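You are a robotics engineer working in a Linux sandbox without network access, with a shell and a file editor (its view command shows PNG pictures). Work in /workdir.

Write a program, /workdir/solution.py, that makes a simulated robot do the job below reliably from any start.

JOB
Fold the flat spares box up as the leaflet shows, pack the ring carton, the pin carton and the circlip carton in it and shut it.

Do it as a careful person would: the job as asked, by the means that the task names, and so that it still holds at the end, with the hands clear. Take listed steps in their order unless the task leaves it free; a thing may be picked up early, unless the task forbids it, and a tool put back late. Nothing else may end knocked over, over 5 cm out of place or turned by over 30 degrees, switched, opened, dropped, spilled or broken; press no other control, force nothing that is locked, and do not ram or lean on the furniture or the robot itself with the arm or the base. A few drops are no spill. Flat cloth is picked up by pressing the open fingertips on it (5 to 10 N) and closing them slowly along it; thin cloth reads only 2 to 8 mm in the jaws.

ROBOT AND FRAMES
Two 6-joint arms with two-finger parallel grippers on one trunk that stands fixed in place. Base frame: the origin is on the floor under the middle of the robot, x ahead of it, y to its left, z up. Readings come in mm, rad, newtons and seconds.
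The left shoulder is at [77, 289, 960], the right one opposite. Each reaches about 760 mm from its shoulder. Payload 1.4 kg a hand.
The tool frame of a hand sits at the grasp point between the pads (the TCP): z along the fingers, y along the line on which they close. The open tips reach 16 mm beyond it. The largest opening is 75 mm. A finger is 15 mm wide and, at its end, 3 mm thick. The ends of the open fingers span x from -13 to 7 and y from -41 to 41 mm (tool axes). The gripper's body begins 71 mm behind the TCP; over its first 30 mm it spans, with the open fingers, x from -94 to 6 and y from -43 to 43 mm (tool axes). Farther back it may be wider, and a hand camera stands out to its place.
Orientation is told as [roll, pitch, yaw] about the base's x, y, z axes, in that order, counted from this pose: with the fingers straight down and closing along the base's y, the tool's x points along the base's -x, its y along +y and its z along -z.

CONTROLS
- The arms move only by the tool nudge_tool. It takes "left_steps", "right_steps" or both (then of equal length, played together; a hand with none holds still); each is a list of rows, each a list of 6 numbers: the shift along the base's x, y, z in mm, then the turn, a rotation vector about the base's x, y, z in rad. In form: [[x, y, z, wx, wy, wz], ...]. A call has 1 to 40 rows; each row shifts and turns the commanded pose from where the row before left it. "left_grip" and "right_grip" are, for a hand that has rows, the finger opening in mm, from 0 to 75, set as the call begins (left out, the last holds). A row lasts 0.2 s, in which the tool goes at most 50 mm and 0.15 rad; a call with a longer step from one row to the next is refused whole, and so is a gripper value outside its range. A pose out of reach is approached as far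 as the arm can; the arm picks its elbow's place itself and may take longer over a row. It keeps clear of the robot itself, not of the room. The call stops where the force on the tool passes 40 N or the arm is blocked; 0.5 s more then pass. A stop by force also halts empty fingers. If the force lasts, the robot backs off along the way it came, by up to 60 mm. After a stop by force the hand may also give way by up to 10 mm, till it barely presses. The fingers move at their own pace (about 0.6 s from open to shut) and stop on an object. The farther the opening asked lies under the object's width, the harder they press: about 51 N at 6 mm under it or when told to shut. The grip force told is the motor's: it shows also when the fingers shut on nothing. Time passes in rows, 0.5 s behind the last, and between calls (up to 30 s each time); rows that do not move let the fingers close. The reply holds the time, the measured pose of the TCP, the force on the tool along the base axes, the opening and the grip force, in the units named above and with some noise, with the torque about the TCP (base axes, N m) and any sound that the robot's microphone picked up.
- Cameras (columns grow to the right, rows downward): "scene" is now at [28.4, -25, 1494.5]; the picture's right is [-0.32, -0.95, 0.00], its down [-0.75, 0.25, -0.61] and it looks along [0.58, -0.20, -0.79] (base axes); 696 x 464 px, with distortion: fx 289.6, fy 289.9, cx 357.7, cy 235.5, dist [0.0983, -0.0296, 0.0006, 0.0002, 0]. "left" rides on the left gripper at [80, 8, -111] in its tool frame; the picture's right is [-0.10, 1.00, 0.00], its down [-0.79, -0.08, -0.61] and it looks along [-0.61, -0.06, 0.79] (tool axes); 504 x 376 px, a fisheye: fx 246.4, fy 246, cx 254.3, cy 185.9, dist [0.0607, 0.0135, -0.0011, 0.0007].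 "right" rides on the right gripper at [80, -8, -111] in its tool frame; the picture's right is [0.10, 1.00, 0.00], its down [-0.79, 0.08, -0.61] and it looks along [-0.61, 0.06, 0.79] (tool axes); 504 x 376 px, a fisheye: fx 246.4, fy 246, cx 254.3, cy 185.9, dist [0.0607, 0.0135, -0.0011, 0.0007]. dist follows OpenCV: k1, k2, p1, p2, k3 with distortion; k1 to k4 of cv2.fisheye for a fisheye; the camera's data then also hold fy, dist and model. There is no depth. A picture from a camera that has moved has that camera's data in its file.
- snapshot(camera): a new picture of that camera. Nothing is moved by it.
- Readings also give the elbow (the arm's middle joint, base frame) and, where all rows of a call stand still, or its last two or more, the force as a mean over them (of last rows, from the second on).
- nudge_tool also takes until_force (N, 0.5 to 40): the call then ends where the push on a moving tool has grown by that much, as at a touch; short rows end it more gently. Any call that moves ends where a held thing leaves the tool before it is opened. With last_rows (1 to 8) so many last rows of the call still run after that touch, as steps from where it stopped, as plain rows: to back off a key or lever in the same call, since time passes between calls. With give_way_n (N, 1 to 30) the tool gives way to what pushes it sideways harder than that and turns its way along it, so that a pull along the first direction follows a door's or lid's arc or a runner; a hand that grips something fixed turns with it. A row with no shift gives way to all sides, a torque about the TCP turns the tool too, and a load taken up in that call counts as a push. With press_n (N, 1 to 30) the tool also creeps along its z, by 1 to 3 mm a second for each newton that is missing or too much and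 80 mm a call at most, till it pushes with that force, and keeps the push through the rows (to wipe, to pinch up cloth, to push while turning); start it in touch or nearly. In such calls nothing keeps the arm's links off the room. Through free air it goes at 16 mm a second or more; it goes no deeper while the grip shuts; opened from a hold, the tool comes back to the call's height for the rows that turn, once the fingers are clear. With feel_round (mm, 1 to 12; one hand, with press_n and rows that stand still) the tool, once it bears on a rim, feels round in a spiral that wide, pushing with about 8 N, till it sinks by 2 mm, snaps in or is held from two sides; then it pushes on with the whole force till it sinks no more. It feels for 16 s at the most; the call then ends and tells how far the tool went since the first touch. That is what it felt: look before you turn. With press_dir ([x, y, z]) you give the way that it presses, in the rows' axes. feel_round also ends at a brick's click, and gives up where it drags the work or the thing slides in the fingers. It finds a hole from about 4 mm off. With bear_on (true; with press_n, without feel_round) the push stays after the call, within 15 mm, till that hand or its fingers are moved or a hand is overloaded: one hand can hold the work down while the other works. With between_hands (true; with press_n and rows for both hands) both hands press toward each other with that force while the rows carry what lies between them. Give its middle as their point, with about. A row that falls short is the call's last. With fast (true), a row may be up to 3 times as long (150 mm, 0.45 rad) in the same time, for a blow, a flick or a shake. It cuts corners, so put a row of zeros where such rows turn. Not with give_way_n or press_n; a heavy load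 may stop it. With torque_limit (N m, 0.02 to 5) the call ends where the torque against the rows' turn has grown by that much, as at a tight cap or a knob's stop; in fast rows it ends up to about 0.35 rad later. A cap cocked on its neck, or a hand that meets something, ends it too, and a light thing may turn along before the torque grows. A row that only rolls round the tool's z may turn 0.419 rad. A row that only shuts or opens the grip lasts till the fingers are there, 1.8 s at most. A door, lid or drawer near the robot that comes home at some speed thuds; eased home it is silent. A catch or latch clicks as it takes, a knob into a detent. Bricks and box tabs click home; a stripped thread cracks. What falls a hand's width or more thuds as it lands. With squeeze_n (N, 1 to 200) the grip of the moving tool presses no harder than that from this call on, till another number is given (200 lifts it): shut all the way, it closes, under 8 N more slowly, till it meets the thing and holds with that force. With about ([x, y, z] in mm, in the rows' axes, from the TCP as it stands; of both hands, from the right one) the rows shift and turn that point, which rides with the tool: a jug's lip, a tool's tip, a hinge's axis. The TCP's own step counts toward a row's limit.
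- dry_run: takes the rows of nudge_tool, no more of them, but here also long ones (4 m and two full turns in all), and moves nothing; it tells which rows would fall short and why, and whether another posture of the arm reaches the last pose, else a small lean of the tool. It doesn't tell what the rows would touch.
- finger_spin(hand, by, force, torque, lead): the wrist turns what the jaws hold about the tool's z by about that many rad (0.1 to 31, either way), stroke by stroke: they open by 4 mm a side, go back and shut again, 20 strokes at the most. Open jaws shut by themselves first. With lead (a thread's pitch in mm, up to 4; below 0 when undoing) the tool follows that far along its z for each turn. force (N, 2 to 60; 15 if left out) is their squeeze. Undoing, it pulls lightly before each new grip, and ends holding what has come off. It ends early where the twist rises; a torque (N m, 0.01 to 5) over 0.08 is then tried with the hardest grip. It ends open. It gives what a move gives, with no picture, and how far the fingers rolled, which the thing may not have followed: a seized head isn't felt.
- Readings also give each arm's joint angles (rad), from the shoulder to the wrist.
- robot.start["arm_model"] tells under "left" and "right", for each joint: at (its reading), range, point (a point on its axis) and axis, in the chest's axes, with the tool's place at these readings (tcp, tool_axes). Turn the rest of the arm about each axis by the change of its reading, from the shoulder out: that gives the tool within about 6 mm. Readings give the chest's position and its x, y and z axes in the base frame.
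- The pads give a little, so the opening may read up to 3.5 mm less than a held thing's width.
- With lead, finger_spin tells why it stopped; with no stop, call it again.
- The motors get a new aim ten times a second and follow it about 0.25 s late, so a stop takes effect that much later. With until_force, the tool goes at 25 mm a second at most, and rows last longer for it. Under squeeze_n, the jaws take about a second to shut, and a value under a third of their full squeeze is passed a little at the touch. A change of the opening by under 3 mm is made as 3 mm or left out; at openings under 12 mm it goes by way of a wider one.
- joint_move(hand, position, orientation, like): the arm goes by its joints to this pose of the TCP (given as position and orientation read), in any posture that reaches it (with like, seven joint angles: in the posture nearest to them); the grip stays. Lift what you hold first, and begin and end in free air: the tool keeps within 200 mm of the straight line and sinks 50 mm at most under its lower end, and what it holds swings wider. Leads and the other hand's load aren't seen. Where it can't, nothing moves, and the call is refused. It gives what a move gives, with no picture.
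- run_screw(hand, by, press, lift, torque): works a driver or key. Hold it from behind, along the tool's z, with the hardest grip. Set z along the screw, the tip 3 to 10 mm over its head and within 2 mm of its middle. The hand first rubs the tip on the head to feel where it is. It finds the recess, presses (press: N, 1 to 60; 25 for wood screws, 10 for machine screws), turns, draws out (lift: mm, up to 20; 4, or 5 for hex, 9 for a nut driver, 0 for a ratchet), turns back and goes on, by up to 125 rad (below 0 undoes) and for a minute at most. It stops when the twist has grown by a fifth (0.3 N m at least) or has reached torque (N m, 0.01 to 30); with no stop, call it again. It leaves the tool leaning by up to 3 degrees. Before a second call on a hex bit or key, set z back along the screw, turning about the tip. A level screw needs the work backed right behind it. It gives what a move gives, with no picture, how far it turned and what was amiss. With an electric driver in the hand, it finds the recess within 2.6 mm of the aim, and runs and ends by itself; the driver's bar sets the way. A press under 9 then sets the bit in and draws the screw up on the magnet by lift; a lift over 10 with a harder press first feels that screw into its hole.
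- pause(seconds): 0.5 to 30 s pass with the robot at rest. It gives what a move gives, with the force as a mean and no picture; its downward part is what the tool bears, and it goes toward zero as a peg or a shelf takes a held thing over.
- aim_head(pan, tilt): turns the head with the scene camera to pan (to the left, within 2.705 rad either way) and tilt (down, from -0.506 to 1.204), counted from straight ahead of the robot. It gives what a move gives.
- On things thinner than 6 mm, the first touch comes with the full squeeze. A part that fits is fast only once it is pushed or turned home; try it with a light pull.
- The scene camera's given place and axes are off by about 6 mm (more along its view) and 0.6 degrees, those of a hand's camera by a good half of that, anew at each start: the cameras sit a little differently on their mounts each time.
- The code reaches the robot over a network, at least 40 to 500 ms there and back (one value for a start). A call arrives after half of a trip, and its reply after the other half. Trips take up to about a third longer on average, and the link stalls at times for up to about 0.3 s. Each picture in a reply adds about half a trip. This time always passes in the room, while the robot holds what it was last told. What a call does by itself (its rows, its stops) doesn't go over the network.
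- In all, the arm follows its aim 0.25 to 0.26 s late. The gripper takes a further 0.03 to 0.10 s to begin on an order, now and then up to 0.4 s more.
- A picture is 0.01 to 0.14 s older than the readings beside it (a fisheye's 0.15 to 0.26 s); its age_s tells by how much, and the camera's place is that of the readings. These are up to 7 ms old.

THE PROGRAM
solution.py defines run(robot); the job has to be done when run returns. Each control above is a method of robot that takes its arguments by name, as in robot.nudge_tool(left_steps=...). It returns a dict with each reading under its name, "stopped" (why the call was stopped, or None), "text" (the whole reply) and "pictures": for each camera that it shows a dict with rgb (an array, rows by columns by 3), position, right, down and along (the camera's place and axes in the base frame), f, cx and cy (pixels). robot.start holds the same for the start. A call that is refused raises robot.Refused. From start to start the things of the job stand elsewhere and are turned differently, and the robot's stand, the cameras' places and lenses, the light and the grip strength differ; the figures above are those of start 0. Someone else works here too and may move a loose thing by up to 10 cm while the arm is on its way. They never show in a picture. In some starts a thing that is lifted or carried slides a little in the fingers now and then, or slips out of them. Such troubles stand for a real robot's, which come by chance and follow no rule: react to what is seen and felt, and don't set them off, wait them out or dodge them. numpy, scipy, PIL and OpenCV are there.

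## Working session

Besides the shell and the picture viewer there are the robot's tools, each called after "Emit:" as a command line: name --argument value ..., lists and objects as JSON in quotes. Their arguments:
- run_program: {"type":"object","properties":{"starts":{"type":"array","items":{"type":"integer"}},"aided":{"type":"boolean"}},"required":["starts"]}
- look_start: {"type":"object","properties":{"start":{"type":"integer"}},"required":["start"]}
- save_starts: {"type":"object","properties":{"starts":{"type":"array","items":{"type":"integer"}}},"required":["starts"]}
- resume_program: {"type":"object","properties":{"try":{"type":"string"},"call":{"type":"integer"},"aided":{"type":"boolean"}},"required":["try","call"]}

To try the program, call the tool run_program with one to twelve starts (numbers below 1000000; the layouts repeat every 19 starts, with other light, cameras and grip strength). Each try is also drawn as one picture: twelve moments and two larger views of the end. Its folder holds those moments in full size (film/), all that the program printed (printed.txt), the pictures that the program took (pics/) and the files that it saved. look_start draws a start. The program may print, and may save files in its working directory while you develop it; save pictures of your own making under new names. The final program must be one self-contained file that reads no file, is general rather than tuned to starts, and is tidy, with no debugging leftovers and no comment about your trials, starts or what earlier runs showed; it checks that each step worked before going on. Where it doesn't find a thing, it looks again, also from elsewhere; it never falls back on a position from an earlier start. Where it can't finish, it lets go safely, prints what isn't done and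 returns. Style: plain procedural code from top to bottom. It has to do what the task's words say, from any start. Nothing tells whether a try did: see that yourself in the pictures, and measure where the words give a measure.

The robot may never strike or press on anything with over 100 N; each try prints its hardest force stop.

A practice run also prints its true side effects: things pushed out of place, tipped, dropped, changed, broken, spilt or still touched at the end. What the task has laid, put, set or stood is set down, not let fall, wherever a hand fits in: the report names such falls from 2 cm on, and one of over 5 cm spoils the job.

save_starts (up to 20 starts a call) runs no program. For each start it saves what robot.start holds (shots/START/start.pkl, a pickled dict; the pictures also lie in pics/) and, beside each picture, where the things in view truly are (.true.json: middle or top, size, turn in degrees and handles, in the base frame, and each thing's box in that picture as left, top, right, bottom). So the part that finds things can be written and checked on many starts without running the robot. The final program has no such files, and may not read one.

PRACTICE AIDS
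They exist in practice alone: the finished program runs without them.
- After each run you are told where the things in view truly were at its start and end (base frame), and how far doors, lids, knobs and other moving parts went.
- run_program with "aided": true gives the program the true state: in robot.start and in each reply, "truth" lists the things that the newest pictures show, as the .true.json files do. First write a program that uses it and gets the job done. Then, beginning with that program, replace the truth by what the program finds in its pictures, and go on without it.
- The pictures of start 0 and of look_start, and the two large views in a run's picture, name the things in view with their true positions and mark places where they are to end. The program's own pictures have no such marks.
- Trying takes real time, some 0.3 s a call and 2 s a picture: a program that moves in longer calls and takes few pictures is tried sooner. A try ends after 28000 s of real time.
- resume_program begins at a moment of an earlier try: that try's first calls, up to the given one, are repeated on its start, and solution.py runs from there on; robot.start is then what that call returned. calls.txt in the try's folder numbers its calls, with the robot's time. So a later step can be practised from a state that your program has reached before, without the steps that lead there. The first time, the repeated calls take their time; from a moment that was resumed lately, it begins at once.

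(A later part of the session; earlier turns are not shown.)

```bash
cd /workdir && cat src/f_clear.py src/i_fold.py
```

```text
# ---------------------------------------------------------------- keeping clear

FINGER_BALLS = np.array([[x, y, z, r] for xs, y, z, r in (
    ((-4, 3), 1.4, 13, 3), ((-8.5, -2.5, 3.5), 1.9, 7, 3.5), ((-13.5, -5.5, 3), 3, 0, 4.5),
    ((-20.5, -9, 2.5), 4.2, -9, 5.5), ((-28, -13, 2), 5.8, -20, 7), ((-39.5, -19.5, 0.5), 8.3, -34, 9.5),
    ((-63, -42, -21, -1.5), 12, -51, 13)) for x in xs])
BODY_BALLS = np.array([[x, y, -79, 18] for x in (-78, -52, -26, -1) for y in (-31, 0, 31)]
                      + [[-44, 0, z, 36] for z in (-115, -150, -180)]
                      + [[88, 0, -122, 32], [50, 0, -120, 13], [22, 0, -120, 16]])
# Rows: the joint at which a link begins, a share of its length, the radius, and a shift along the wrist's axis.
LINK_BALLS = np.array([[3, 1, 32, 85], [3, 1, 33, 45], [3, 0.5, 42, 0], [3, 0, 45, 0], [2, 0.85, 42, 0],
                       [2, 0.65, 45, 0], [2, 0.45, 50, 0], [2, 0.22, 60, 0], [2, 0, 68, 0], [1, 0.7, 48, 0],
                       [1, 0.45, 48, 0]])
RADII = np.concatenate([FINGER_BALLS[:, 3], FINGER_BALLS[:, 3], BODY_BALLS[:, 3], LINK_BALLS[:, 2]])
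FINGER_SIDE = np.repeat([1, -1, 0], [len(FINGER_BALLS)] * 2 + [len(BODY_BALLS) + len(LINK_BALLS)])
NEAR_TIP = np.concatenate([FINGER_BALLS[:, 2] > -12] * 2 + [np.zeros(len(BODY_BALLS) + len(LINK_BALLS), bool)])
CAMERA_BALL = 2 * len(FINGER_BALLS) + len(BODY_BALLS) - 3
COARSE = ~NEAR_TIP | (RADII == 4.5)
SHELF_POSE, SHELF_HALF = (np.array([0.0, 0.0, 852.0]), np.eye(3)), np.array([168.0, 425.0, 28.0])
WIDE, PINCH_OPENING = 75.0, 38.0


def arm_balls(hand, q, position, rot, opening):
    """Middles of the balls that cover a hand at these poses, and its arm."""
    fingers = [FINGER_BALLS[:, :3] * [1, side, 1] for side in (1, -1)]
    spread = (rot[..., 1] * np.asarray(opening)[..., None] / 2)[..., None, :] * FINGER_SIDE[:-len(LINK_BALLS), None]
    points, axes = chain(hand, q)[2:]
    first, share = LINK_BALLS[:, 0].astype(int), LINK_BALLS[:, 1:2]
    links = points[..., first, :] * (1 - share) + points[..., first + 1, :] * share + axes[..., 4:5, :] * LINK_BALLS[:, 3:]
    return np.concatenate([position[..., None, :] + spread + turned(rot, np.vstack(fingers + [BODY_BALLS[:, :3]])), links], -2)


def present_balls(job, hand):
    arm = job.arms[hand]
    return arm_balls(hand, arm.q, *tool_pose(job, hand), arm.opening)


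def shelf_gaps(balls):
    gaps = block_gaps(SHELF_POSE, SHELF_HALF, balls) - RADII - 6
    gaps[..., -2:] = np.inf
    return gaps


def room_gaps(job, balls):
    """Each ball's distance from the table, the robot's shelf, the leaflet and the loose cartons."""
    gaps = np.minimum(shelf_gaps(balls) + RADII, thing_gaps(job, balls))
    own_arm = np.linalg.norm(balls[..., -6:, :] - balls[..., CAMERA_BALL, None, :], axis=-1) - RADII[-6:]
    gaps[..., CAMERA_BALL] = np.minimum(gaps[..., CAMERA_BALL], own_arm.min(-1, initial=999))
    return np.minimum(gaps, np.where(NEAR_TIP, np.inf, balls[..., 2] - job.x[2] - HALF_CARD)) - RADII


def card_gaps(poses, balls, touched=(), touching=NEAR_TIP):
    """Each ball's distance from the raised panels. Balls marked in touching may meet the touched ones;
    a name with ~ before it is left out altogether."""
    gaps = np.full(balls.shape[:-1], 99.0)
    heights = balls[..., 2] - RADII
    for panel, pose in zip(PANELS, poses):
        top = (panel.corners @ pose[1][2, :2]).max() + pose[0][2]
        if top > poses[0][0][2] + 2 and "~" + panel.name not in touched:
            near = (heights < top + 25) & ~(touching & (panel.name in touched))
            gaps[near] = np.minimum(gaps[near], panel_distance(panel, pose, balls[near]))
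    return np.where(gaps < 99, gaps - RADII, gaps)


def arms_gap(balls, others):
    """Least distance of each set of balls from the sets of the other arm."""
    a = balls[..., COARSE, :].astype(np.float32)
    b = others[..., COARSE, :].reshape(-1, 3).astype(np.float32)
    squares = (a * a).sum(-1)[..., None] + (b * b).sum(-1) - 2 * a @ b.T
    gaps = np.sqrt(np.maximum(squares, 0)) - np.resize(RADII[COARSE], len(b)).astype(np.float32)
    return (gaps.min(-1) - RADII[COARSE]).min(-1)


def crowding(gap, least, ample):
    """A cost that is 0 for an ample gap, 1 for the least that will do, and soon far more below it."""
    short = np.maximum(ample - gap, 0) / (ample - least)
    return short ** 2 + 30 * np.maximum(short - 1, 0)


def aimed_balls(hand, q, forces, opening):
    """The balls where the motors aim while they push, which the robot keeps clear of itself, and the joints' room."""
    aims = q + push_offset(hand, q, forces)
    return arm_balls(hand, aims, *chain(hand, aims)[:2], opening), np.minimum(aims - JOINT_LOW, JOINT_HIGH - aims).min(-1)


def path_costs(job, hand, positions, rots, opening, stages, forces, touched=(), touching=NEAR_TIP):
    """Rates candidate paths (first axis). stages has the panels' poses at each step (second axis)."""
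    q, room = motor_joints(job, hand, positions, rots)
    costs = crowding(room.min(1), 0.06, 0.35) + 40 * (np.abs(np.diff(q, axis=1)) > 1.2).any((1, 2))
    keep = np.flatnonzero(costs < 6)
    balls = arm_balls(hand, q[keep], positions[keep], rots[keep], opening)
    gaps = room_gaps(job, balls)
    for k, poses in enumerate(stages):
        gaps[:, k] = np.minimum(gaps[:, k], card_gaps(poses, balls[:, k], touched, touching))
    costs = costs[keep] + crowding((gaps / np.where(FINGER_SIDE != 0, 1.0, 2.0)).min((1, 2), initial=99), 3, 10)
    keep, balls, costs = keep[costs < 8], balls[costs < 8], costs[costs < 8]
    aimed, room = aimed_balls(hand, q[keep], np.broadcast_to(forces, q.shape[:2] + np.shape(forces)[-1:])[keep], opening)
    costs += crowding(room.min(1), 0.03, 0.12) + crowding(shelf_gaps(aimed).min((1, 2), initial=99), 6, 22)
    costs += crowding(MOST_LEAD - lead_size(aimed[..., 0, :] - balls[..., 0, :]).max(1, initial=0), -8, 20)
    costs += job.variety * job.random.random(len(costs))
    return SimpleNamespace(keep=keep, costs=costs, balls=balls, aimed=aimed)


def hand_gaps(job, hand, q, opening, poses):
    """The balls of a free hand at these joint positions, and its clearance at each."""
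    position, rot = true_chain(job, hand, q, 0.0)[:2]
    balls = arm_balls(hand, q, position, rot, opening)
    gaps = np.minimum(room_gaps(job, balls), card_gaps(poses, balls)).min(1)
    gaps = np.minimum(gaps, (balls[:, NEAR_TIP, 2].min(1) - table_height(job) - 6))
    if job.arms[hand].load is not None:
        load = position[:, None] + turned(rot, job.arms[hand].load)
        apart = [panel_distance(panel, pose, load) for panel, pose in zip(PANELS, poses)]
        gaps = np.minimum(gaps, np.min(apart + [thing_gaps(job, load), load[..., 2] - table_height(job)], (0, 2)))
    other = job.arms[OTHER[hand]]
    aimed = aimed_balls(OTHER[hand], other.aim, np.zeros(3), other.opening)[0]
    return balls, np.minimum(gaps, arms_gap(balls, np.array([present_balls(job, OTHER[hand]), aimed])) - 12)


def random_step(job, hand, q):
    """Joint positions near q, more often higher up and nearer to where the hand parks."""
    random = job.random
    position, rot = true_chain(job, hand, q, 0.0)[:2]
    home = motor_joints(job, hand, *park_pose(hand))[0]
    way = (EZ * random.uniform(0.2, 1) + unit((ARM_BASE[hand] - position) * [1, 1, 0]) * random.uniform(0, 0.7)
           + random.normal(0, 0.35, 3) * [1, 1, 0])
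    step, room = motor_joints(job, hand, position + random.uniform(20, 110) * way, rot)
    if room < 0.03 or random.random() < 0.3:
        step = q + (home - q) * random.uniform(0, 0.5, 6) + random.normal(0, 0.08, 6) - [0, 0.1, 0, 0, 0, 0]
    return np.clip(step, JOINT_LOW + [0.05, 0.05, 0.45, 0.05, 0.05, 0.05], JOINT_HIGH - 0.05)


def find_route(job, hand, goal, opening):
    """Joint positions through which the hand gets clear of everything to the joints goal."""
    start, poses = job.arms[hand].q, present_panels(job)
    ends, end_gaps = hand_gaps(job, hand, np.array([start, goal]), opening, poses)

    def clear(a, b, slack):
        balls, gaps = hand_gaps(job, hand, np.linspace(a, b, int(np.abs(b - a).max() / 0.04) + 2), opening, poses)
        need = np.linalg.norm(balls[:, None] - ends, axis=-1).max(-1) * 0.2 + np.minimum(end_gaps, 15) - 3
        return (gaps >= np.minimum(need.min(1), 18) - slack).all()

    trees, route = ([[start]], [[goal]]), [start, goal]
    for attempt in range(1200):
        slack = attempt / 100
        if attempt == 0 and clear(start, goal, slack):
            break
        tree, other = trees[attempt % 2], trees[1 - attempt % 2]
        branch = tree[job.random.integers(len(tree))]
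        step = random_step(job, hand, branch[-1])
        if clear(branch[-1], step, slack):
            tree.append(branch + [step])
            meeting = other[job.random.integers(len(other) // 2, len(other))]
            if clear(step, meeting[-1], slack):
                route = (tree[-1] + meeting[::-1])[::1 - 2 * (attempt % 2)]
                break
    else:
        raise Failed(f"no clear way was found for the {hand} hand")
    short = [0]
    while short[-1] < len(route) - 1:
        short.append(next((k for k in range(len(route) - 1, short[-1] + 1, -1)
                           if clear(route[short[-1]], route[k], slack)), short[-1] + 1))
    return [route[k] for k in short]


def travel(job, hand, pose, grip=None, speed=1.0):
    """Takes a free hand to a pose by a clear route."""
    goal, room = motor_joints(job, hand, *pose)
    if room < -0.03:
        raise Failed(f"the {hand} hand cannot reach where it is needed")
    opening = job.arms[hand].opening
    route = find_route(job, hand, goal, opening if grip is None else max(grip, opening))
    fine = np.concatenate([np.linspace(a, b, 30) for a, b in zip(route, route[1:])])
    tips = chain(hand, fine)[0]
    length = np.r_[0, np.cumsum(np.maximum(np.abs(np.diff(fine, axis=0)).max(1) / 0.1,
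                                           np.linalg.norm(np.diff(tips, axis=0), axis=1) / 34) + 1e-6)] / speed
    share = np.sin(np.linspace(0, 1.25, int(length[-1] * 1.2) + 3)[1:]) / np.sin(1.25)
    q = np.stack([np.interp(share * length[-1], length, fine[:, j]) for j in range(6)], 1)
    if follow(job, {hand: true_chain(job, hand, q, 0.0)[:2]}, {hand: grip}, free=True):
        raise Failed(f"the {hand} hand met something on its way")


def stand_off(job, hand, distance=30.0):
    """Lets go, and draws a hand back from what it touches."""
    arm = job.arms[hand]
    position, rot = tool_pose(job, hand)
    ways = [EZ - 0.6 * rot[:, 2], EZ + unit((ARM_BASE[hand] - position) * [1, 1, 0]), -rot[:, 2]]
    if arm.gripping:
        send(job, {hand: arm.q[None]}, rest=1)
        open_jaws(job, hand, min(max(PINCH_OPENING, arm.opening + 12), WIDE))
        ways, distance = ways[-1:] + ways, max(distance, 45)
    arm.holds = None
    for way in ways:
        goal = (position + distance * unit(way), rot)
        if motor_joints(job, hand, *goal)[1] > 0:
            follow(job, {hand: line(tool_pose(job, hand), goal, 12)}, free=True)
            return


def park(job, hand):
    if job.arms[hand].holds is not None:
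        stand_off(job, hand)
    if np.linalg.norm(tool_pose(job, hand)[0] - park_pose(hand)[0]) > 40:
        travel(job, hand, park_pose(hand))


# ---------------------------------------------------------------- bending creases

CREASE_MOMENT = 0.92  # N mm for each mm of crease, while it yields
KEPT_SHARE = 0.58     # of the angle at which a crease is held for some seconds


def crease_moment(name):
    panel = PANELS[INDEX[name]]
    on_crease = panel.corners[np.abs((panel.corners - panel.point[:2]) @ panel.way[:2]) < 0.1]
    return CREASE_MOMENT * np.linalg.norm(on_crease[0] - on_crease[-1])


def lever(name, spot):
    """Distance on the flat blank from a crease to a spot."""
    panel = PANELS[INDEX[name]]
    return (spot - panel.point[:2]) @ panel.way[:2]


def crease_angle(poses, k):
    panel = PANELS[k]
    way = poses[panel.parent][1].T @ poses[k][1] @ panel.way
    return np.arctan2(way[2], way @ panel.way)


def push_along(job, plan, track, stride, most, stray):
    """Pushes a panel along a track, a stride (mm) at a time, and harder (by most N at most) while the finger trails.

    The track has points of the plan's tip, the forces there and the panel's normals. It ends where the finger
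    is more than stray off the track. Returns the index reached and the last force.
    """
    fine = np.linspace(0, len(track.points) - 1, 400)
    points = between(track.points, fine)
    length = np.r_[0, np.cumsum(np.linalg.norm(np.diff(points, axis=0), axis=1))]
    at, extra, steer, stalls = 0, 0.0, np.zeros(3), 0
    for _ in range(int(length[-1] / stride) + 8):
        goal = min(np.searchsorted(length, length[at] + stride), len(fine) - 1)
        rows = np.linspace(fine[at], fine[goal], 5)[1:]
        forces = between(track.forces, rows) + extra * between(track.normals, rows) + steer
        rots = turn(between(getattr(track, "turns", 0 * track.points), rows)) @ plan.rot
        through(job, plan.hand, between(track.points, rows), rots, plan.tip, forces, forces)
        here = tip_place(job, plan.hand, plan.tip)
        before, at = at, np.linalg.norm(points - here, axis=1).argmin()
        stalled = length[at] < length[before] + 1
        stalls = stalls + (stalled and (extra >= most or length[at] > length[-1] - 5))
        if np.linalg.norm(here - points[at]) > stray or length[at] > length[-1] - 1.5 or stalls > 1:
            break
        extra = np.clip(extra + 0.13 * (length[goal] - length[at] - 1) + 0.6 * stalled, -1, most)
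        steer = np.clip(steer + track.steering * (points[at] - here), -2, 2)
    return fine[at], forces[-1]


def pad_foot(rots, inward):
    """For open fingers, the outer of which stands on the table: the tool's point at the foot of its pad."""
    sides = -np.sign(rots[:, :, 1] @ inward)
    points = np.einsum("nij,nkj->nki", rots, claw_points(WIDE, [1]) * np.stack([1 + 0 * sides, sides, 1 + 0 * sides], 1)[:, None])
    heights = points[..., 2] - points[..., 2].min(1, keepdims=True)
    rows = np.arange(len(rots))
    pick = np.where(heights <= 2.5, points @ inward, -np.inf).argmax(1)
    return np.einsum("nji,nj->ni", rots, points[rows, pick] - heights[rows, pick, None] * EZ)


def lift_arc(job, lift, spot, shares):
    """The track of an edge's lower corner at shares of a lift, with the stages and the ways out."""
    rises = lift.rise * np.asarray(shares, float)
    angles = fold(job, lift.crease) + rises
    giving = np.minimum(rises / (12 * DEG), 1) + 0.25 * np.maximum(rises / (12 * DEG) - 1, 0) ** 0.7
    stages = [folded(job, {lift.crease: angle, **{name: fold(job, name) + most * give for name, most in lift.giving.items()}})
              for angle, give in zip(angles, giving)]
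    points = np.array([place(poses[INDEX[lift.panel]], [*spot, -HALF_CARD]) for poses in stages])
    crease, pose = PANELS[INDEX[lift.crease]], stages[0][INDEX[lift.crease]]
    axis = pose[1] @ crease.axis
    normals = unit(np.cross(axis, points - place(pose, crease.point)))
    ways = np.cross(normals, axis)
    need = crease_moment(lift.crease) / lever(lift.crease, spot)
    bending = need * np.interp(rises, [0, 0.2, 0.6], [0, 1, 1.15])
    thrust = 3.2 + need + 0.5 * min(job.variety, 2) + 0 * angles
    if points[0, 2] > table_height(job) + 3.5:
        thrust = np.interp(angles, [0.5, 1.1], [2.2 + 0.9 * need, 1.0 + 0.3 * need])
    return SimpleNamespace(stages=stages, points=points, ways=ways, normals=normals, steering=0.0, angles=angles,
                           depth=np.clip(points[0, 2] - table_height(job), 0, 11),
                           forces=bending[:, None] * normals - thrust[:, None] * ways)


def plan_lift(job, lift):
    options = []
    for spot in lift.spots:
        arc = lift_arc(job, lift, spot, [0, 0, 0.35, 0.7, 1])
        stages, points, ways, forces = arc.stages, arc.points - arc.depth * EZ, arc.ways, arc.forces
        points[0], forces[0] = points[0] + 10 * ways[0] + 20 * EZ, 0
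        # The hand is turned a little, so that the lowest corner of the pad meets the edge first.
        askew, lean = grid_points([0, 6, 13], np.arange(-45, 46, 9), [0])[:, :2].T
        choices = np.concatenate([tool_choices(heading_of(-ways[0]) + a * DEG * np.sign(b), [6, 9, 14], [b], [90, 270], False)
                                  for a, b in zip(askew, lean)])
        awkward = np.repeat(0.06 * np.abs(askew - 6), 6) + 2 * (1 + choices[:, 2, 2]) + 8 * np.abs(choices[:, 2, 1]) - 0.8
        tips = pad_foot(choices, -ways[0])
        rots = np.repeat(choices[:, None], len(points), 1)
        positions = points - np.einsum("nkij,nj->nki", rots, tips)
        for hand in HANDS:
            rated = path_costs(job, hand, positions, rots, WIDE, stages, forces, [lift.panel])
            rated.costs += awkward[rated.keep]
            options += [SimpleNamespace(hand=hand, cost=rated.costs[i], balls=rated.balls[i], aimed=rated.aimed[i],
                                        rot=choices[rated.keep[i]], tip=tips[rated.keep[i]], at=spot,
                                        points=points[1:], forces=forces[1:]) for i in best_few(rated, 5)]
    return pair_up(job, options, lift.support, stages[1:])


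def touch_down(job, hand, point, rot, tip):
    """Lowers a fingertip at a point of the table till it sinks no more. Returns whether it met anything."""
    through(job, hand, [point + up * EZ for up in (13, 8, 4, 1, -2)], rot, tip, rest=1)
    for depth in (6, 10, 14):
        before = tip_place(job, hand, tip)[2]
        through(job, hand, [point - (depth - 2) * EZ, point - depth * EZ], rot, tip)
        if before - tip_place(job, hand, tip)[2] < 1.0 and tip_place(job, hand, tip)[2] > point[2] - depth + 4:
            return True
    return False


def meet_edge(job, plan, arc):
    """Sets the outer fingertip down beside an edge and slides it home. Returns where it is, from the edge."""
    hand, rot, tip = plan.hand, plan.rot, plan.tip
    foot, out = arc.points[0] - arc.depth * EZ, unit(arc.ways[0] * [1, 1, 0])
    if arc.depth > 10:
        through(job, hand, [foot + 8 * out + up * EZ for up in (14, 6, 2, 0)], rot, tip)
        on_table = False
    else:
        on_table = touch_down(job, hand, foot + 6 * out, rot, tip)
    here = tip_place(job, hand, tip)
    goal = np.r_[foot[:2], here[2] if on_table else max(here[2], foot[2] - 9)]
    share = np.minimum(np.arange(1, 9) / 5, 1)[:, None]
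    forces = -2.5 * share * out
    if on_table:
        forces = between(np.array([-4 * EZ, -7 * out - 4.5 * EZ, arc.forces[0] - 1.5 * EZ]), [0, .3, .6, .8, 1, 1, 1.5, 2])
    through(job, hand, here + share * (goal - here), rot, tip, forces, forces)
    miss = tip_place(job, hand, tip) - arc.points[0]
    return miss - max(miss @ out - 2, 0) * out


def lift_edge(job, lift, plan):
    """Pushes the pad of an open finger against a low edge and carries it up by friction."""
    hand, rot, tip = plan.hand, plan.rot, plan.tip
    take_hold(job, plan)
    arc = lift_arc(job, lift, plan.at, [0])
    travel(job, hand, at_tip(arc.points[0] + 8 * unit(arc.ways[0] * [1, 1, 0]) + 20 * EZ, rot, tip), WIDE)
    glance(job, hand)
    arc = lift_arc(job, lift, plan.at, np.linspace(0, 1, 13))
    angles = arc.angles
    arc.points = arc.points + meet_edge(job, plan, arc)
    reached, force = push_along(job, plan, arc, lift.stride * (1 if arc.depth < 3.5 else 1.5), 2.5, 6)
    wait(job, 2)
    back = between(arc.points, reached * np.array([1, 0.9, 0.75, 0.6]))
    out = unit(arc.ways[0] * [1, 1, 0])
    leaving = [*back[:2], back[2] + 2 * out, back[3] + 9 * out, back[3] + 12 * out + 12 * EZ, back[3] + 12 * out + 28 * EZ]
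    fading = np.outer([0.55, 0.25, 0, 0, 0, 0], force)
    through(job, hand, leaving, rot, tip, fading, fading, free=True)
    expect(job, lift.crease, max(angles[0], 0.6 * np.interp(reached, np.arange(13), angles) - 0.06), 14 * DEG)
    doubt(job, set(PANELS[INDEX[lift.panel]].line) - {INDEX[lift.crease]}, 2 * DEG)
    glance(job, hand)


def touch_positions(rots, points, edge_point, outward, push, depth):
    """Tool positions at which the finger (its points) reaches depth past a panel's edge and just touches it,
    and how far from its end it touches."""
    along = np.cross(outward, push)
    axis = rots[..., 2] - (rots[..., 2] @ along)[:, None] * along
    inward = np.where((axis @ push < 0)[:, None], unit(axis), -outward)
    sideways = np.cross(along, -inward)
    cloud = turned(rots, points)
    deep, lead = np.einsum("cnj,cj->cn", cloud, inward), np.einsum("cnj,cj->cn", cloud, sideways)
    deepest = deep.max(1)
    counted = deep > deepest[:, None] - depth
    lead = np.where(counted, lead, -np.inf)
    near = np.exp((lead - lead.max(1, keepdims=True)) / 0.7)
    middle = (near * (cloud @ along)).sum(1) / near.sum(1)
    short = deepest - (near * deep).sum(1) / near.sum(1)
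    return (edge_point + inward * (depth - deepest)[:, None] - sideways * (lead.max(1) + HALF_CARD)[:, None]
            - along * middle[:, None]), short


def stroke_stages(job, stroke, count):
    """The panels' poses at even steps of a stroke, and the size of its push at each."""
    angles = np.array([list(key.values()) for key in stroke.keys])
    length = np.r_[0, np.cumsum(np.abs(np.diff(angles, axis=0)).max(1) + 1e-6)]
    steps = np.linspace(0, length[-1], count)
    stages = [folded(job, {name: np.interp(s, length, angles[:, k]) for k, name in enumerate(stroke.keys[0])})
              for s in steps]
    return stages, np.interp(steps, length, stroke.pushes)


def stroke_path(job, stroke, spot, rots, points, stages, sizes):
    """Tool positions and forces (candidate, stage) of a push on a panel."""
    positions, forces, shorts = [], [], []
    for poses, size in zip(stages, sizes):
        origin, axes = poses[INDEX[stroke.panel]]
        outward, push = axes @ stroke.outward, axes[:, 2]
        position, short = touch_positions(rots, points, place((origin, axes), [*spot, 0]), outward, push, stroke.depth)
        low = position[:, 2] + turned(rots, points[points[:, 2] == 16])[..., 2].min(1) - table_height(job)
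        positions.append(position + np.maximum(4 - low, 0)[:, None] * EZ)
        slant = -(rots[..., 2] @ push) / np.maximum(-(rots[..., 2] @ outward) - 0.15, 0.01)
        forces.append(size * (push - np.clip(slant + 0.3, 0, stroke.thrust)[:, None] * outward))
        shorts.append(short)
    return np.stack(positions, 1), np.stack(forces, 1), np.stack(shorts, 1)


def entry_shift(stroke, stages, rots):
    """From where the finger first touches to where it waits, clear of the panel."""
    push = stages[0][INDEX[stroke.panel]][1][:, 2]
    across = push - (rots[..., 2] @ push)[..., None] * rots[..., 2]
    return -9 * unit(across * [1, 1, 0])


def plan_stroke(job, stroke):
    stages, sizes = stroke_stages(job, stroke, 5)
    normals = np.array([poses[INDEX[stroke.panel]][1][:, 2] for poses in stages])
    choices = tool_choices(heading_of(normals.sum(0)), np.arange(-42, 43, 14), np.arange(-42, 43, 14), np.arange(0, 360, 30))
    points = claw_points(0)[::3]
    options = []
    for spot in stroke.spots:
        contacts = np.array([place(poses[INDEX[stroke.panel]], [*spot, 0]) for poses in stages])
        for hand in HANDS:
            near = choices[motor_joints(job, hand, contacts[2] - choices @ TIP, choices)[1] > -0.15]
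            if len(near) == 0:
                continue
            positions, forces, shorts = stroke_path(job, stroke, spot, near, points, stages, sizes)
            waiting = positions[:, :1] + entry_shift(stroke, stages, near)[:, None] + 25 * EZ
            rated = path_costs(job, hand, np.concatenate([waiting, positions], 1),
                               np.repeat(near[:, None], len(stages) + 1, 1), 0, stages[:1] + stages,
                               np.concatenate([0 * waiting, forces], 1), [stroke.panel], FINGER_SIDE != 0)
            near, positions, forces = near[rated.keep], positions[rated.keep], forces[rated.keep]
            reach = np.linalg.norm(positions + (near @ TIP)[:, None] - contacts, axis=-1)
            rated.costs += (1.5 * (1 + near[:, 2, 2]) + 0.12 * ((reach / stroke.depth - 1) ** 2).sum(1)
                            + 2 * np.maximum(-(near[:, :, 2] @ normals[:2].T) - 0.85, 0).sum(1)
                            + stroke.by_tip * (shorts[rated.keep, :2].mean(1) / stroke.depth
                                               + 3.3 * np.maximum(-(near[:, :, 2] @ normals[0]) - 0.25, 0)))
            options += [SimpleNamespace(hand=hand, cost=rated.costs[i], balls=rated.balls[i], aimed=rated.aimed[i],
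                                        rot=near[i], tip=np.zeros(3), at=spot, points=contacts, forces=forces[i])
                        for i in best_few(rated, 6)]
    return pair_up(job, options, stroke.support, stages)


def play_stroke(job, stroke, plan):
    """Pushes a panel round with the shut fingers, holds it till the crease has set, and lets it come back."""
    hand, rot = plan.hand, plan.rot
    take_hold(job, plan)
    for last in (False, True):
        stages, sizes = stroke_stages(job, stroke, 20)
        positions, forces, _ = (a[0] for a in stroke_path(job, stroke, plan.at, rot[None], claw_points(0), stages, sizes))
        waiting = positions[0] + entry_shift(stroke, stages, rot)
        if not last:
            travel(job, hand, (waiting + 25 * EZ, rot), 0)
            glance(job, hand)
    normals = np.array([poses[INDEX[stroke.panel]][1][:, 2] for poses in stages])
    forces *= np.minimum(np.arange(1, len(stages) + 1) / 3, 1)[:, None]
    through(job, hand, [waiting + 22 * EZ, waiting + 12 * EZ, waiting + 4 * EZ, waiting, positions[0]], rot, plan.tip)
    track = SimpleNamespace(points=positions, forces=forces, normals=normals, steering=0.08)
    reached, force = push_along(job, plan, track, stroke.stride, stroke.extra, 14)
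    wait(job, 4)
    back = np.linspace(reached, stroke.back * reached, 10)[1:]
    fading = (force @ between(normals, reached)) * np.linspace(0.7, -0.3, len(back)).clip(0)
    leaving = between(positions, back[-1]) - 5 * between(normals, back[-1]) * [1, 1, 0]
    fading = np.vstack([fading[:, None] * between(normals, back), np.zeros((3, 3))])
    through(job, hand, [*between(positions, back), leaving, leaving + 12 * EZ, leaving + 26 * EZ], rot, plan.tip,
            fading, fading, free=True)
    held = np.interp(reached, np.arange(len(stages)), [crease_angle(poses, INDEX[stroke.panel]) for poses in stages])
    expect(job, stroke.panel, max(fold(job, stroke.panel), KEPT_SHARE * held), 18 * DEG)
    doubt(job, PANELS[INDEX[stroke.panel]].line[:-1], 7 * DEG)
    doubt(job, [k for k, panel in enumerate(PANELS) if panel.parent == INDEX[stroke.panel]], 10 * DEG)
    glance(job, hand)
```

```bash
cd /workdir && cat src/j_slide.py src/k_walls.py
```

```text
# ---------------------------------------------------------------- sliding the box to where the hands can work

def stand_poses(job, stands):
    """Poses of the box for rows of x, y and yaw."""
    return np.concatenate([stands[..., :2], np.full_like(stands[..., :1], job.x[2])], -1), spin(2, stands[..., 2])


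def stand_costs(job, stands):
    """Rates places for the box by its room from other things and by how well the table bears its floor."""
    poses = panel_poses((np.zeros(3), np.eye(3)), job.x[FOLDS])
    outline = np.vstack([place(pose, EDGES.at[EDGES.panel == k][::4]) for k, pose in enumerate(poses)])
    origins, rots = stand_poses(job, stands)
    points = origins[..., None, :] + turned(rots, outline)
    gaps = np.minimum(thing_gaps(job, points), block_gaps(SHELF_POSE, SHELF_HALF, points) - 10).min(-1)
    floor = origins[..., None, :] + turned(rots, grid_points([-WALL_U, WALL_U], [-WALL_V, WALL_V], [0]))
    return crowding(gaps, 8, 28) + 3 * (~on_table(job, floor)).sum(-1)


def wall_pinches(job):
    """Spots and tool rotations, in the box frame, at which a standing wall can be pinched, and what they cost."""
    leans = np.arange(-40, 41, 10)
    if job.locked:
        walls = [(HOLD_SPOTS["front"][::2], tool_choices(np.pi / 2, [0], leans, [90, 270]))]
    else:
        walls = [(grid_points([s * (WALL_U + 24 / np.tan(fold(job, "side" + TAG[s])))], [-30, 0, 30], [24]),
                  tool_choices(heading_of(-s * EX), [12, 0, -10], leans, [90, 270]))
                 for s in (-1, 1) if fold(job, "side" + TAG[s]) > 62 * DEG]
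    pairs = [(spot, rot) for spots, rots in walls for spot in spots for rot in rots]
    return np.reshape([p[0] for p in pairs], (-1, 3)), np.reshape([p[1] for p in pairs], (-1, 3, 3))


def slide_pieces(job, route):
    """Splits a route of the box into pieces that one pinch each can do. Returns None if it cannot be done."""
    spots, rots = wall_pinches(job)
    held = spots - np.einsum("nij,nj->ni", rots, lowest_point(rots) * [1, 0, 1])
    origins, axes = stand_poses(job, route)
    positions, turns = origins + np.einsum("kij,nj->nki", axes, held), axes @ rots[:, None]
    touched = FRONT_PANELS if job.locked else ("side-", "side+")
    balls = arm_balls("left", np.zeros((len(rots), 6)), positions[:, 0], turns[:, 0], PINCH_OPENING)
    gaps = card_gaps(present_panels(job), balls, touched, FINGER_SIDE != 0)[:, :-len(LINK_BALLS)].min(1)
    costs = np.full((2,) + positions.shape[:2], np.inf)
    for i, hand in enumerate(HANDS):
        for k in range(len(route)):
            rated = path_costs(job, hand, positions[:, k, None], turns[:, k, None], PINCH_OPENING, [], np.zeros(3))
            costs[i, rated.keep, k] = rated.costs + (crowding(gaps, 3, 10) + 2 * (1 + rots[:, 2, 2]))[rated.keep]
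    pieces, first = [], 0
    while first < len(route) - 1:
        worst = np.maximum.accumulate(costs[..., first:], -1)
        steps = (worst < 3).sum(-1) - 1
        if steps.max() < 1 or len(pieces) > 3:
            return None
        i, n = np.unravel_index(worst[..., steps.max()].argmin(), steps.shape)
        pieces.append(SimpleNamespace(hand=HANDS[i], spot=spots[n], rot=rots[n],
                                      route=route[first:first + steps.max() + 1]))
        first += steps.max()
    return pieces


def plan_slide(job, goal):
    """A clear way for the box to the place goal, as pieces, or None."""
    start, count = job.x[STAND], 120
    moves = np.tile([*(goal - start)[:2], wrap(goal[2] - start[2])], (count, 1))
    if abs(moves[0, 2]) > 2:
        moves[::2, 2] -= np.sign(moves[0, 2]) * 2 * np.pi
    share = np.linspace(0, 1, int(np.linalg.norm(moves[0] * [1, 1, 300]) / 22) + 6)[:, None]
    bows = job.random.normal(0, 1, (2, count, 1, 3)) * np.linspace(0, 1, count)[:, None, None] * [80, 80, 0.3]
    routes = start + share * moves[:, None] + bows[0] * np.sin(np.pi * share) + bows[1] * np.sin(2 * np.pi * share) / 2
    crowded = stand_costs(job, routes)
    crowded = (crowded - crowded[0, 0] * (1 - share[:, 0]) ** 2).max(1)
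    lengths = np.linalg.norm(np.diff(routes, axis=1) * [1, 1, 200], axis=-1).sum(1)
    for k in np.argsort(crowded + lengths / 200)[:3]:
        pieces = slide_pieces(job, routes[k]) if crowded[k] < 2.5 else None
        if pieces:
            return pieces
    return None


def slide_box(job, piece):
    """Pinches a wall and slides the box along a route."""
    hand = piece.hand
    park(job, OTHER[hand])
    pinch_wall(job, hand, piece.spot, box_pose(job.x)[1] @ piece.rot)
    tool, box, thickness = tool_pose(job, hand), box_pose(job.x), job.arms[hand].opening
    held = local(box, tool[0]), box[1].T @ tool[1]
    share = np.linspace(0, 1, 2 * len(piece.route))
    route = between(piece.route, share * (len(piece.route) - 1))
    off = job.x[STAND] - route[0]
    origins, axes = stand_poses(job, route + np.outer(1 - share, [*off[:2], wrap(off[2])]))
    origins[:-1, 2] += 3
    stopped = follow(job, {hand: (origins + axes @ held[0], axes @ held[1])})
    tool = tool_pose(job, hand)
    rot = tool[1] @ held[1].T
    job.x[STAND] = *(tool[0] - rot @ held[0])[:2], heading_of(rot[:, 0])
    loosen(job, 6, 3 * DEG)
    if stopped or job.arms[hand].opening < thickness - 1.2:
        raise Failed("the box did not follow the hand")
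    stand_off(job, hand)
    aim_head(job, heading_of(job.x))
    glance(job, hand)


def imagined(job, stand):
    """A copy of the job with the box at another place and both hands free."""
    trial = twin(job)
    trial.x[STAND] = stand
    trial.arms = {hand: SimpleNamespace(**{**vars(arm), "holds": None}) for hand, arm in job.arms.items()}
    return trial


def stands_to_try(job, liked):
    """Free places for the box, well apart, from those nearest to a liked one on.

    For a box whose lid lies to the right, the mirror images of the liked places count too.
    """
    if np.cos(job.x[5]) < 0:
        liked = liked + [(x, -y, 180 - yaw) for x, y, yaw in liked]
    stands = grid_points(np.arange(260, 541, 15), np.arange(-300, 301, 15), np.arange(-180, 180, 7.5) * DEG)

    def apart(other):
        offsets = stands - other
        return np.hypot(np.hypot(offsets[:, 0], 0.6 * offsets[:, 1]), 130 * wrap(offsets[:, 2]))

    ranks = np.min([apart([x, y, yaw * DEG]) for x, y, yaw in liked], 0) + 0.12 * apart(job.x[STAND])
    nearest = np.argsort(ranks)[:4000]
    stands, ranks = stands[nearest], ranks[nearest]
    costs = stand_costs(job, stands)
    ranks = np.where(costs < 1.5, ranks + 25 * costs, np.inf)
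    picks = []
    while len(picks) < 24 and np.isfinite(ranks.min()):
        picks.append(stands[ranks.argmin()])
        ranks[apart(picks[-1]) < 32] = np.inf
    return picks


def find_plan(job, move):
    """Plans a move. Where the hands cannot do it well, the box is first slid to a better place."""
    plan = move.planner(job, move)
    if plan.total > move.fair and len(wall_pinches(job)[0]):
        best, pieces = plan.total - 1, []
        for tried, stand in enumerate(stands_to_try(job, move.liked)):
            if best < move.fair - 1 + 0.15 * tried and pieces:
                break
            total = move.planner(imagined(job, stand), move).total
            way = plan_slide(job, stand) if total < best else None
            if way:
                best, pieces = total, way
        for piece in pieces:
            slide_box(job, piece)
        if pieces:
            plan = move.planner(job, move)
    if plan is NO_PLAN:
        raise Failed("the hands cannot get at the box")
    return plan


def let_go(job):
    """Frees both hands and parks them."""
    for hand in sorted(HANDS, key=lambda h: job.arms[h].holds is not None):
        if np.linalg.norm(tool_pose(job, hand)[0] - park_pose(hand)[0]) > 40:
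            stand_off(job, hand, 45)
    for hand in sorted(HANDS, key=lambda h: -tool_pose(job, h)[0][2]):
        park(job, hand)


def try_move(job, move, attempt):
    """Plans and plays a move; later attempts go about it differently. After trouble it lets go and looks again."""
    job.variety, before = 0.5 * attempt, job.x[FOLDS].copy()
    job.tried = job.tried if attempt else []
    try:
        job.tried = job.tried + [find_plan(job, move)]
        move.player(job, move, job.tried[-1])
    except (Failed, job.robot.Refused):
        let_go(job)
        doubt(job, PANELS[INDEX[move.panel]].line, 20 * DEG)
        look_again(job)
    if (job.x[FOLDS] - before).max() > 8 * DEG:
        job.tried = []
    job.variety = 0.0


# ---------------------------------------------------------------- walls and ears

FLAT_STANDS = [(420, 50, 0)]  # x, y and yaw (degrees) at which the hands get at the flat box well


def lift_move(crease, panel, spots, rise, giving=None, stride=10):
    return SimpleNamespace(planner=plan_lift, player=lift_edge, liked=FLAT_STANDS, fair=3.5, support="floor",
                           crease=crease, panel=panel, spots=np.array(spots, float), rise=rise * DEG,
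                           giving=giving or {}, stride=stride)


def stroke_move(panel, keys, pushes, spots, depth, by_tip=0, stride=24, thrust=0, extra=1.2, back=0.25):
    """keys are the crease angles that the stroke passes, pushes the forces there."""
    return SimpleNamespace(planner=plan_stroke, player=play_stroke, liked=FLAT_STANDS, fair=3.5, support="floor",
                           panel=panel, keys=keys, pushes=pushes, spots=np.array(spots, float),
                           outward=np.sign(spots[0][0]) * EX, depth=depth, by_tip=by_tip, stride=stride,
                           thrust=thrust, extra=extra, back=back)


def side_move(job, s):
    name = "side" + TAG[s]
    now, spots = fold(job, name), [(s * 144.6, v) for v in (0, -45, 45)]
    if now < 28 * DEG:
        return lift_move(name, name, spots, 36 if now < 6 * DEG else 68)
    return stroke_move(name, [{name: now}, {name: 134 * DEG}], [3, 3.4], spots, 11, stride=18, thrust=1, extra=2.2)


def raise_sides(job):
    for s in sorted(TAG, key=lambda s: plan_lift(job, lift_move("side" + TAG[s], "side" + TAG[s], [(s * 144.6, 0)], 36)).total):
        name, misses = "side" + TAG[s], 0
        while fold(job, name) < 70 * DEG:
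            if misses > 4:
                raise Failed("a side wall does not stand up")
            before = fold(job, name)
            try_move(job, side_move(job, s), misses)
            misses += fold(job, name) < before + 5 * DEG


def ear_move(job, end, s, attempt):
    name, wall = end + " ear" + TAG[s], "side" + TAG[s]
    now, upright = fold(job, name), fold(job, wall)
    keys = [{name: now, wall: upright},
            {name: now + 20 * DEG, wall: max(upright, 88 * DEG) if now < 40 * DEG else upright},
            {name: max(90 * DEG, now + 25 * DEG), wall: upright},
            {name: min(132 + 10 * attempt, 150) * DEG, wall: upright - 5 * DEG}]
    return stroke_move(name, keys, [0.9] * 4, [(s * 141, 114.3 * (1 if end == "back" else -1))], 27, by_tip=3, back=0.3)


def fold_ears(job):
    for end in ("front", "back"):
        for s in TAG:
            for attempt in range(6):
                if fold(job, end + " ear" + TAG[s]) > 65 * DEG:
                    break
                try_move(job, ear_move(job, end, s, attempt), attempt)
            else:
                raise Failed("an ear does not stay folded in")
    for s in TAG:
        name = "side" + TAG[s]
        if fold(job, name) < 72 * DEG:
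            spots = [(s * 144.6, v) for v in (0, -30, 30)]
            try_move(job, stroke_move(name, [{name: fold(job, name)}, {name: 92 * DEG}], [1, 1.5], spots, 11, extra=1), 0)


def front_move(job):
    spots = [(u, -170.6) for u in (0, -15, 15)]
    return lift_move("front", "inner", spots, 36 if fold(job, "front") < 6 * DEG else 55)


def raise_front(job):
    for attempt in range(7):
        if fold(job, "front") > 24 * DEG:
            return
        try_move(job, front_move(job), max(attempt - 1, 0))
    raise Failed("the front wall does not come up")


# ---------------------------------------------------------------- rolling the inner wall over

ROLL_OPENING = 66.0


def roll_track(job, stages, sizes, u):
    """The track on which a fingertip curls the inner front wall over."""
    poses = [stage[INDEX["inner"]] for stage in stages]
    normals = np.array([pose[1][:, 2] for pose in poses])
    points = np.array([place(pose, [u, -158, -HALF_CARD]) for pose in poses])
    back = np.clip(normals @ box_pose(job.x)[1][:, 1], 0, 1)[:, None]
    return SimpleNamespace(points=points - normals * back * (2.5 + 3 * back ** 4), normals=normals,
                           forces=sizes[:, None] * normals, steering=0.1)


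def plan_roll(job, move):
    inward = box_pose(job.x)[1][:, 1]
    stages, sizes = stroke_stages(job, move, 6)
    choices = tool_choices(heading_of(inward), [0], np.arange(-45, 46, 7.5), [90, 270], False)
    tips = lowest_point(choices) * [1, 0, 1] + np.sign(choices[:, :, 1] @ inward)[:, None] * EY * ROLL_OPENING / 2
    tips[np.abs(choices[:, 2, 0]) < 0.01, 0] = TIP[0]
    options = []
    for u in (0, -12, 12):
        track = roll_track(job, stages, sizes, u)
        points = np.vstack([track.points, in_box(job, [[u, -32, 52], [u, -46, 6]])])
        forces = np.vstack([track.forces, -14 * EZ, -4 * EZ])
        rots = np.repeat(choices[:, None], len(points), 1)
        positions = points - np.einsum("nkij,nj->nki", rots, tips)
        for hand in HANDS:
            rated = path_costs(job, hand, positions, rots, ROLL_OPENING, stages, forces, ["inner", "rim"], FINGER_SIDE != 0)
            rated.costs += 3 * (1 + choices[rated.keep, 2, 2]) + 0.01 * abs(u)
            options += [SimpleNamespace(hand=hand, cost=rated.costs[i], balls=rated.balls[i], aimed=rated.aimed[i],
                                        rot=choices[rated.keep[i]], tip=tips[rated.keep[i]], at=u,
                                        points=track.points, forces=track.forces) for i in best_few(rated, 5)]
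    return pair_up(job, options, "floor", stages)


def box_tip(job, plan):
    return local(box_pose(job.x), tip_place(job, plan.hand, plan.tip))


def lean_on(job, plan, point, force, rows=5):
    """Takes the plan's tip to a point, while its push changes to force (both in the box frame)."""
    forces = np.linspace(plan.force, box_pose(job.x)[1] @ force, rows + 1)[1:]
    points = np.linspace(tip_place(job, plan.hand, plan.tip), in_box(job, point), rows + 1)[1:]
    plan.force = forces[-1]
    through(job, plan.hand, points, plan.rot, plan.tip, forces, forces)


def capture_ears(job, plan):
    """Presses and eases the inner wall by turns till it has drawn the side walls in and slips past the ears."""
    for _ in range(8):
        lean_on(job, plan, [plan.at, -32, min(box_tip(job, plan)[2], 56) - 3], [0, -3, -14])
        for _ in range(3):
            if box_tip(job, plan)[2] < 42:
                return
            wait(job, 4)
        lean_on(job, plan, [plan.at, -35, box_tip(job, plan)[2] + 4], [0, 0, 0])
        wait(job, 1)
    raise Failed("the inner wall does not go down")


def roll_over(job, move, plan):
    """Curls the inner wall over with one finger of the open hand, and pinches it against the front wall."""
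    hand, rot, tip = plan.hand, plan.rot, plan.tip
    take_hold(job, plan)
    behind = plan.points[0] - 12 * unit(plan.forces[0] * [1, 1, 0])
    travel(job, hand, at_tip(behind + 20 * EZ, rot, tip), ROLL_OPENING)
    glance(job, hand)
    move.keys[0] = {name: fold(job, name) for name in move.keys[0]}
    track = roll_track(job, *stroke_stages(job, move, 30), plan.at)
    inward = box_pose(job.x)[1][:, 1]
    through(job, hand, [track.points[0] - a * inward + b * EZ for a, b in ((14, 10), (12, 0), (5, 0), (0, 0))], rot, tip)
    for name, angle in (("front", 55), ("rim", 45), ("inner", 25)):
        expect(job, name, angle * DEG, 25 * DEG)
    plan.force = push_along(job, plan, track, 14, 1, 16)[1]
    capture_ears(job, plan)
    lean_on(job, plan, [plan.at, -46, 4], [0, -4, -5])
    lean_on(job, plan, [plan.at, -46, 3], [0, -4, -4])
    middle = tip * [1, 0, 1]
    job.arms[hand].gripping = True
    for opening, squeeze in ((30, 20), (0, 20), (0, 35)):
        path = line(tool_pose(job, hand), at_tip(in_box(job, [plan.at, -68, 3]), rot, middle), tip=middle, rows=5)
        follow(job, {hand: path}, {hand: opening}, rest=3, pushes={hand: -3 * EZ}, squeeze_n=squeeze)
    if not 5 < job.arms[hand].opening < 13:
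        raise Failed("the inner wall was not caught")
    for name, angle in (("front", 90), ("rim", 78), ("inner", 101), ("side-", 88.5), ("side+", 88.5),
                        ("front ear-", 90), ("front ear+", 90)):
        expect(job, name, angle * DEG, 2 * DEG)
    stand_off(job, hand, 68)
    press_tabs(job, hand, rot)


def press_tabs(job, hand, rot):
    """Presses on the rim till both tabs have clicked home."""
    plan = SimpleNamespace(hand=hand, rot=rot, tip=lowest_point(rot), force=np.zeros(3))
    slide(job, hand, at_tip(in_box(job, [0, -67, 72]), rot, plan.tip), 12, grip=0, tip=plan.tip, rest=2)
    glance(job, hand)
    for u in (0, -25, 25):
        lean_on(job, plan, [u, -67.5, 62], [0, 0, 0])
        lean_on(job, plan, [u, -67.5, 56], [0, 0, 0], 2)
        for force in (3, 8, 14, 20):
            lean_on(job, plan, [u, -67.5, 50], [0, 0, -force])
            if job.clicks >= 2 and force > 3:
                break
        lean_on(job, plan, [u, -67.5, 52], [0, 0, 0])
        lean_on(job, plan, [u, -67.5, 72], [0, 0, 0])
        if job.clicks >= 2:
            break
    glance(job, hand)
    job.locked = job.clicks >= 2 and fold(job, "front") > 84 * DEG


def roll_move(job):
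    names = ("front", "rim", "inner")
    keys = [{name: fold(job, name) for name in names}]
    keys += [{name: max(angle * DEG, fold(job, name)) for name, angle in zip(names, angles)}
             for angles in ((90, 6, 5), (94, 30, 14), (94, 58, 20))]
    return SimpleNamespace(planner=plan_roll, player=roll_over, liked=FLAT_STANDS, fair=3.5, panel="inner", keys=keys,
                           pushes=[0.5, 2.3, 4.5, 6])


def lock_front(job):
    job.clicks = 0
    for attempt in range(5):
        raise_front(job)
        try_move(job, roll_move(job), attempt)
        if job.locked:
            return
    raise Failed("the inner wall's tabs have not clicked home")


def back_ear_move(job, s):
    name = "back ear" + TAG[s]
    keys = [{name: fold(job, name)}, {name: 110 * DEG}, {name: 155 * DEG}]
    return stroke_move(name, keys, [0.4, 0.9, 1], [(s * 141, 110.3)], 20, back=0.2)


def square_back_ears(job):
    for s in TAG:
        for attempt in range(2):
            if fold(job, "back ear" + TAG[s]) < 84 * DEG:
                try_move(job, back_ear_move(job, s), attempt)
```

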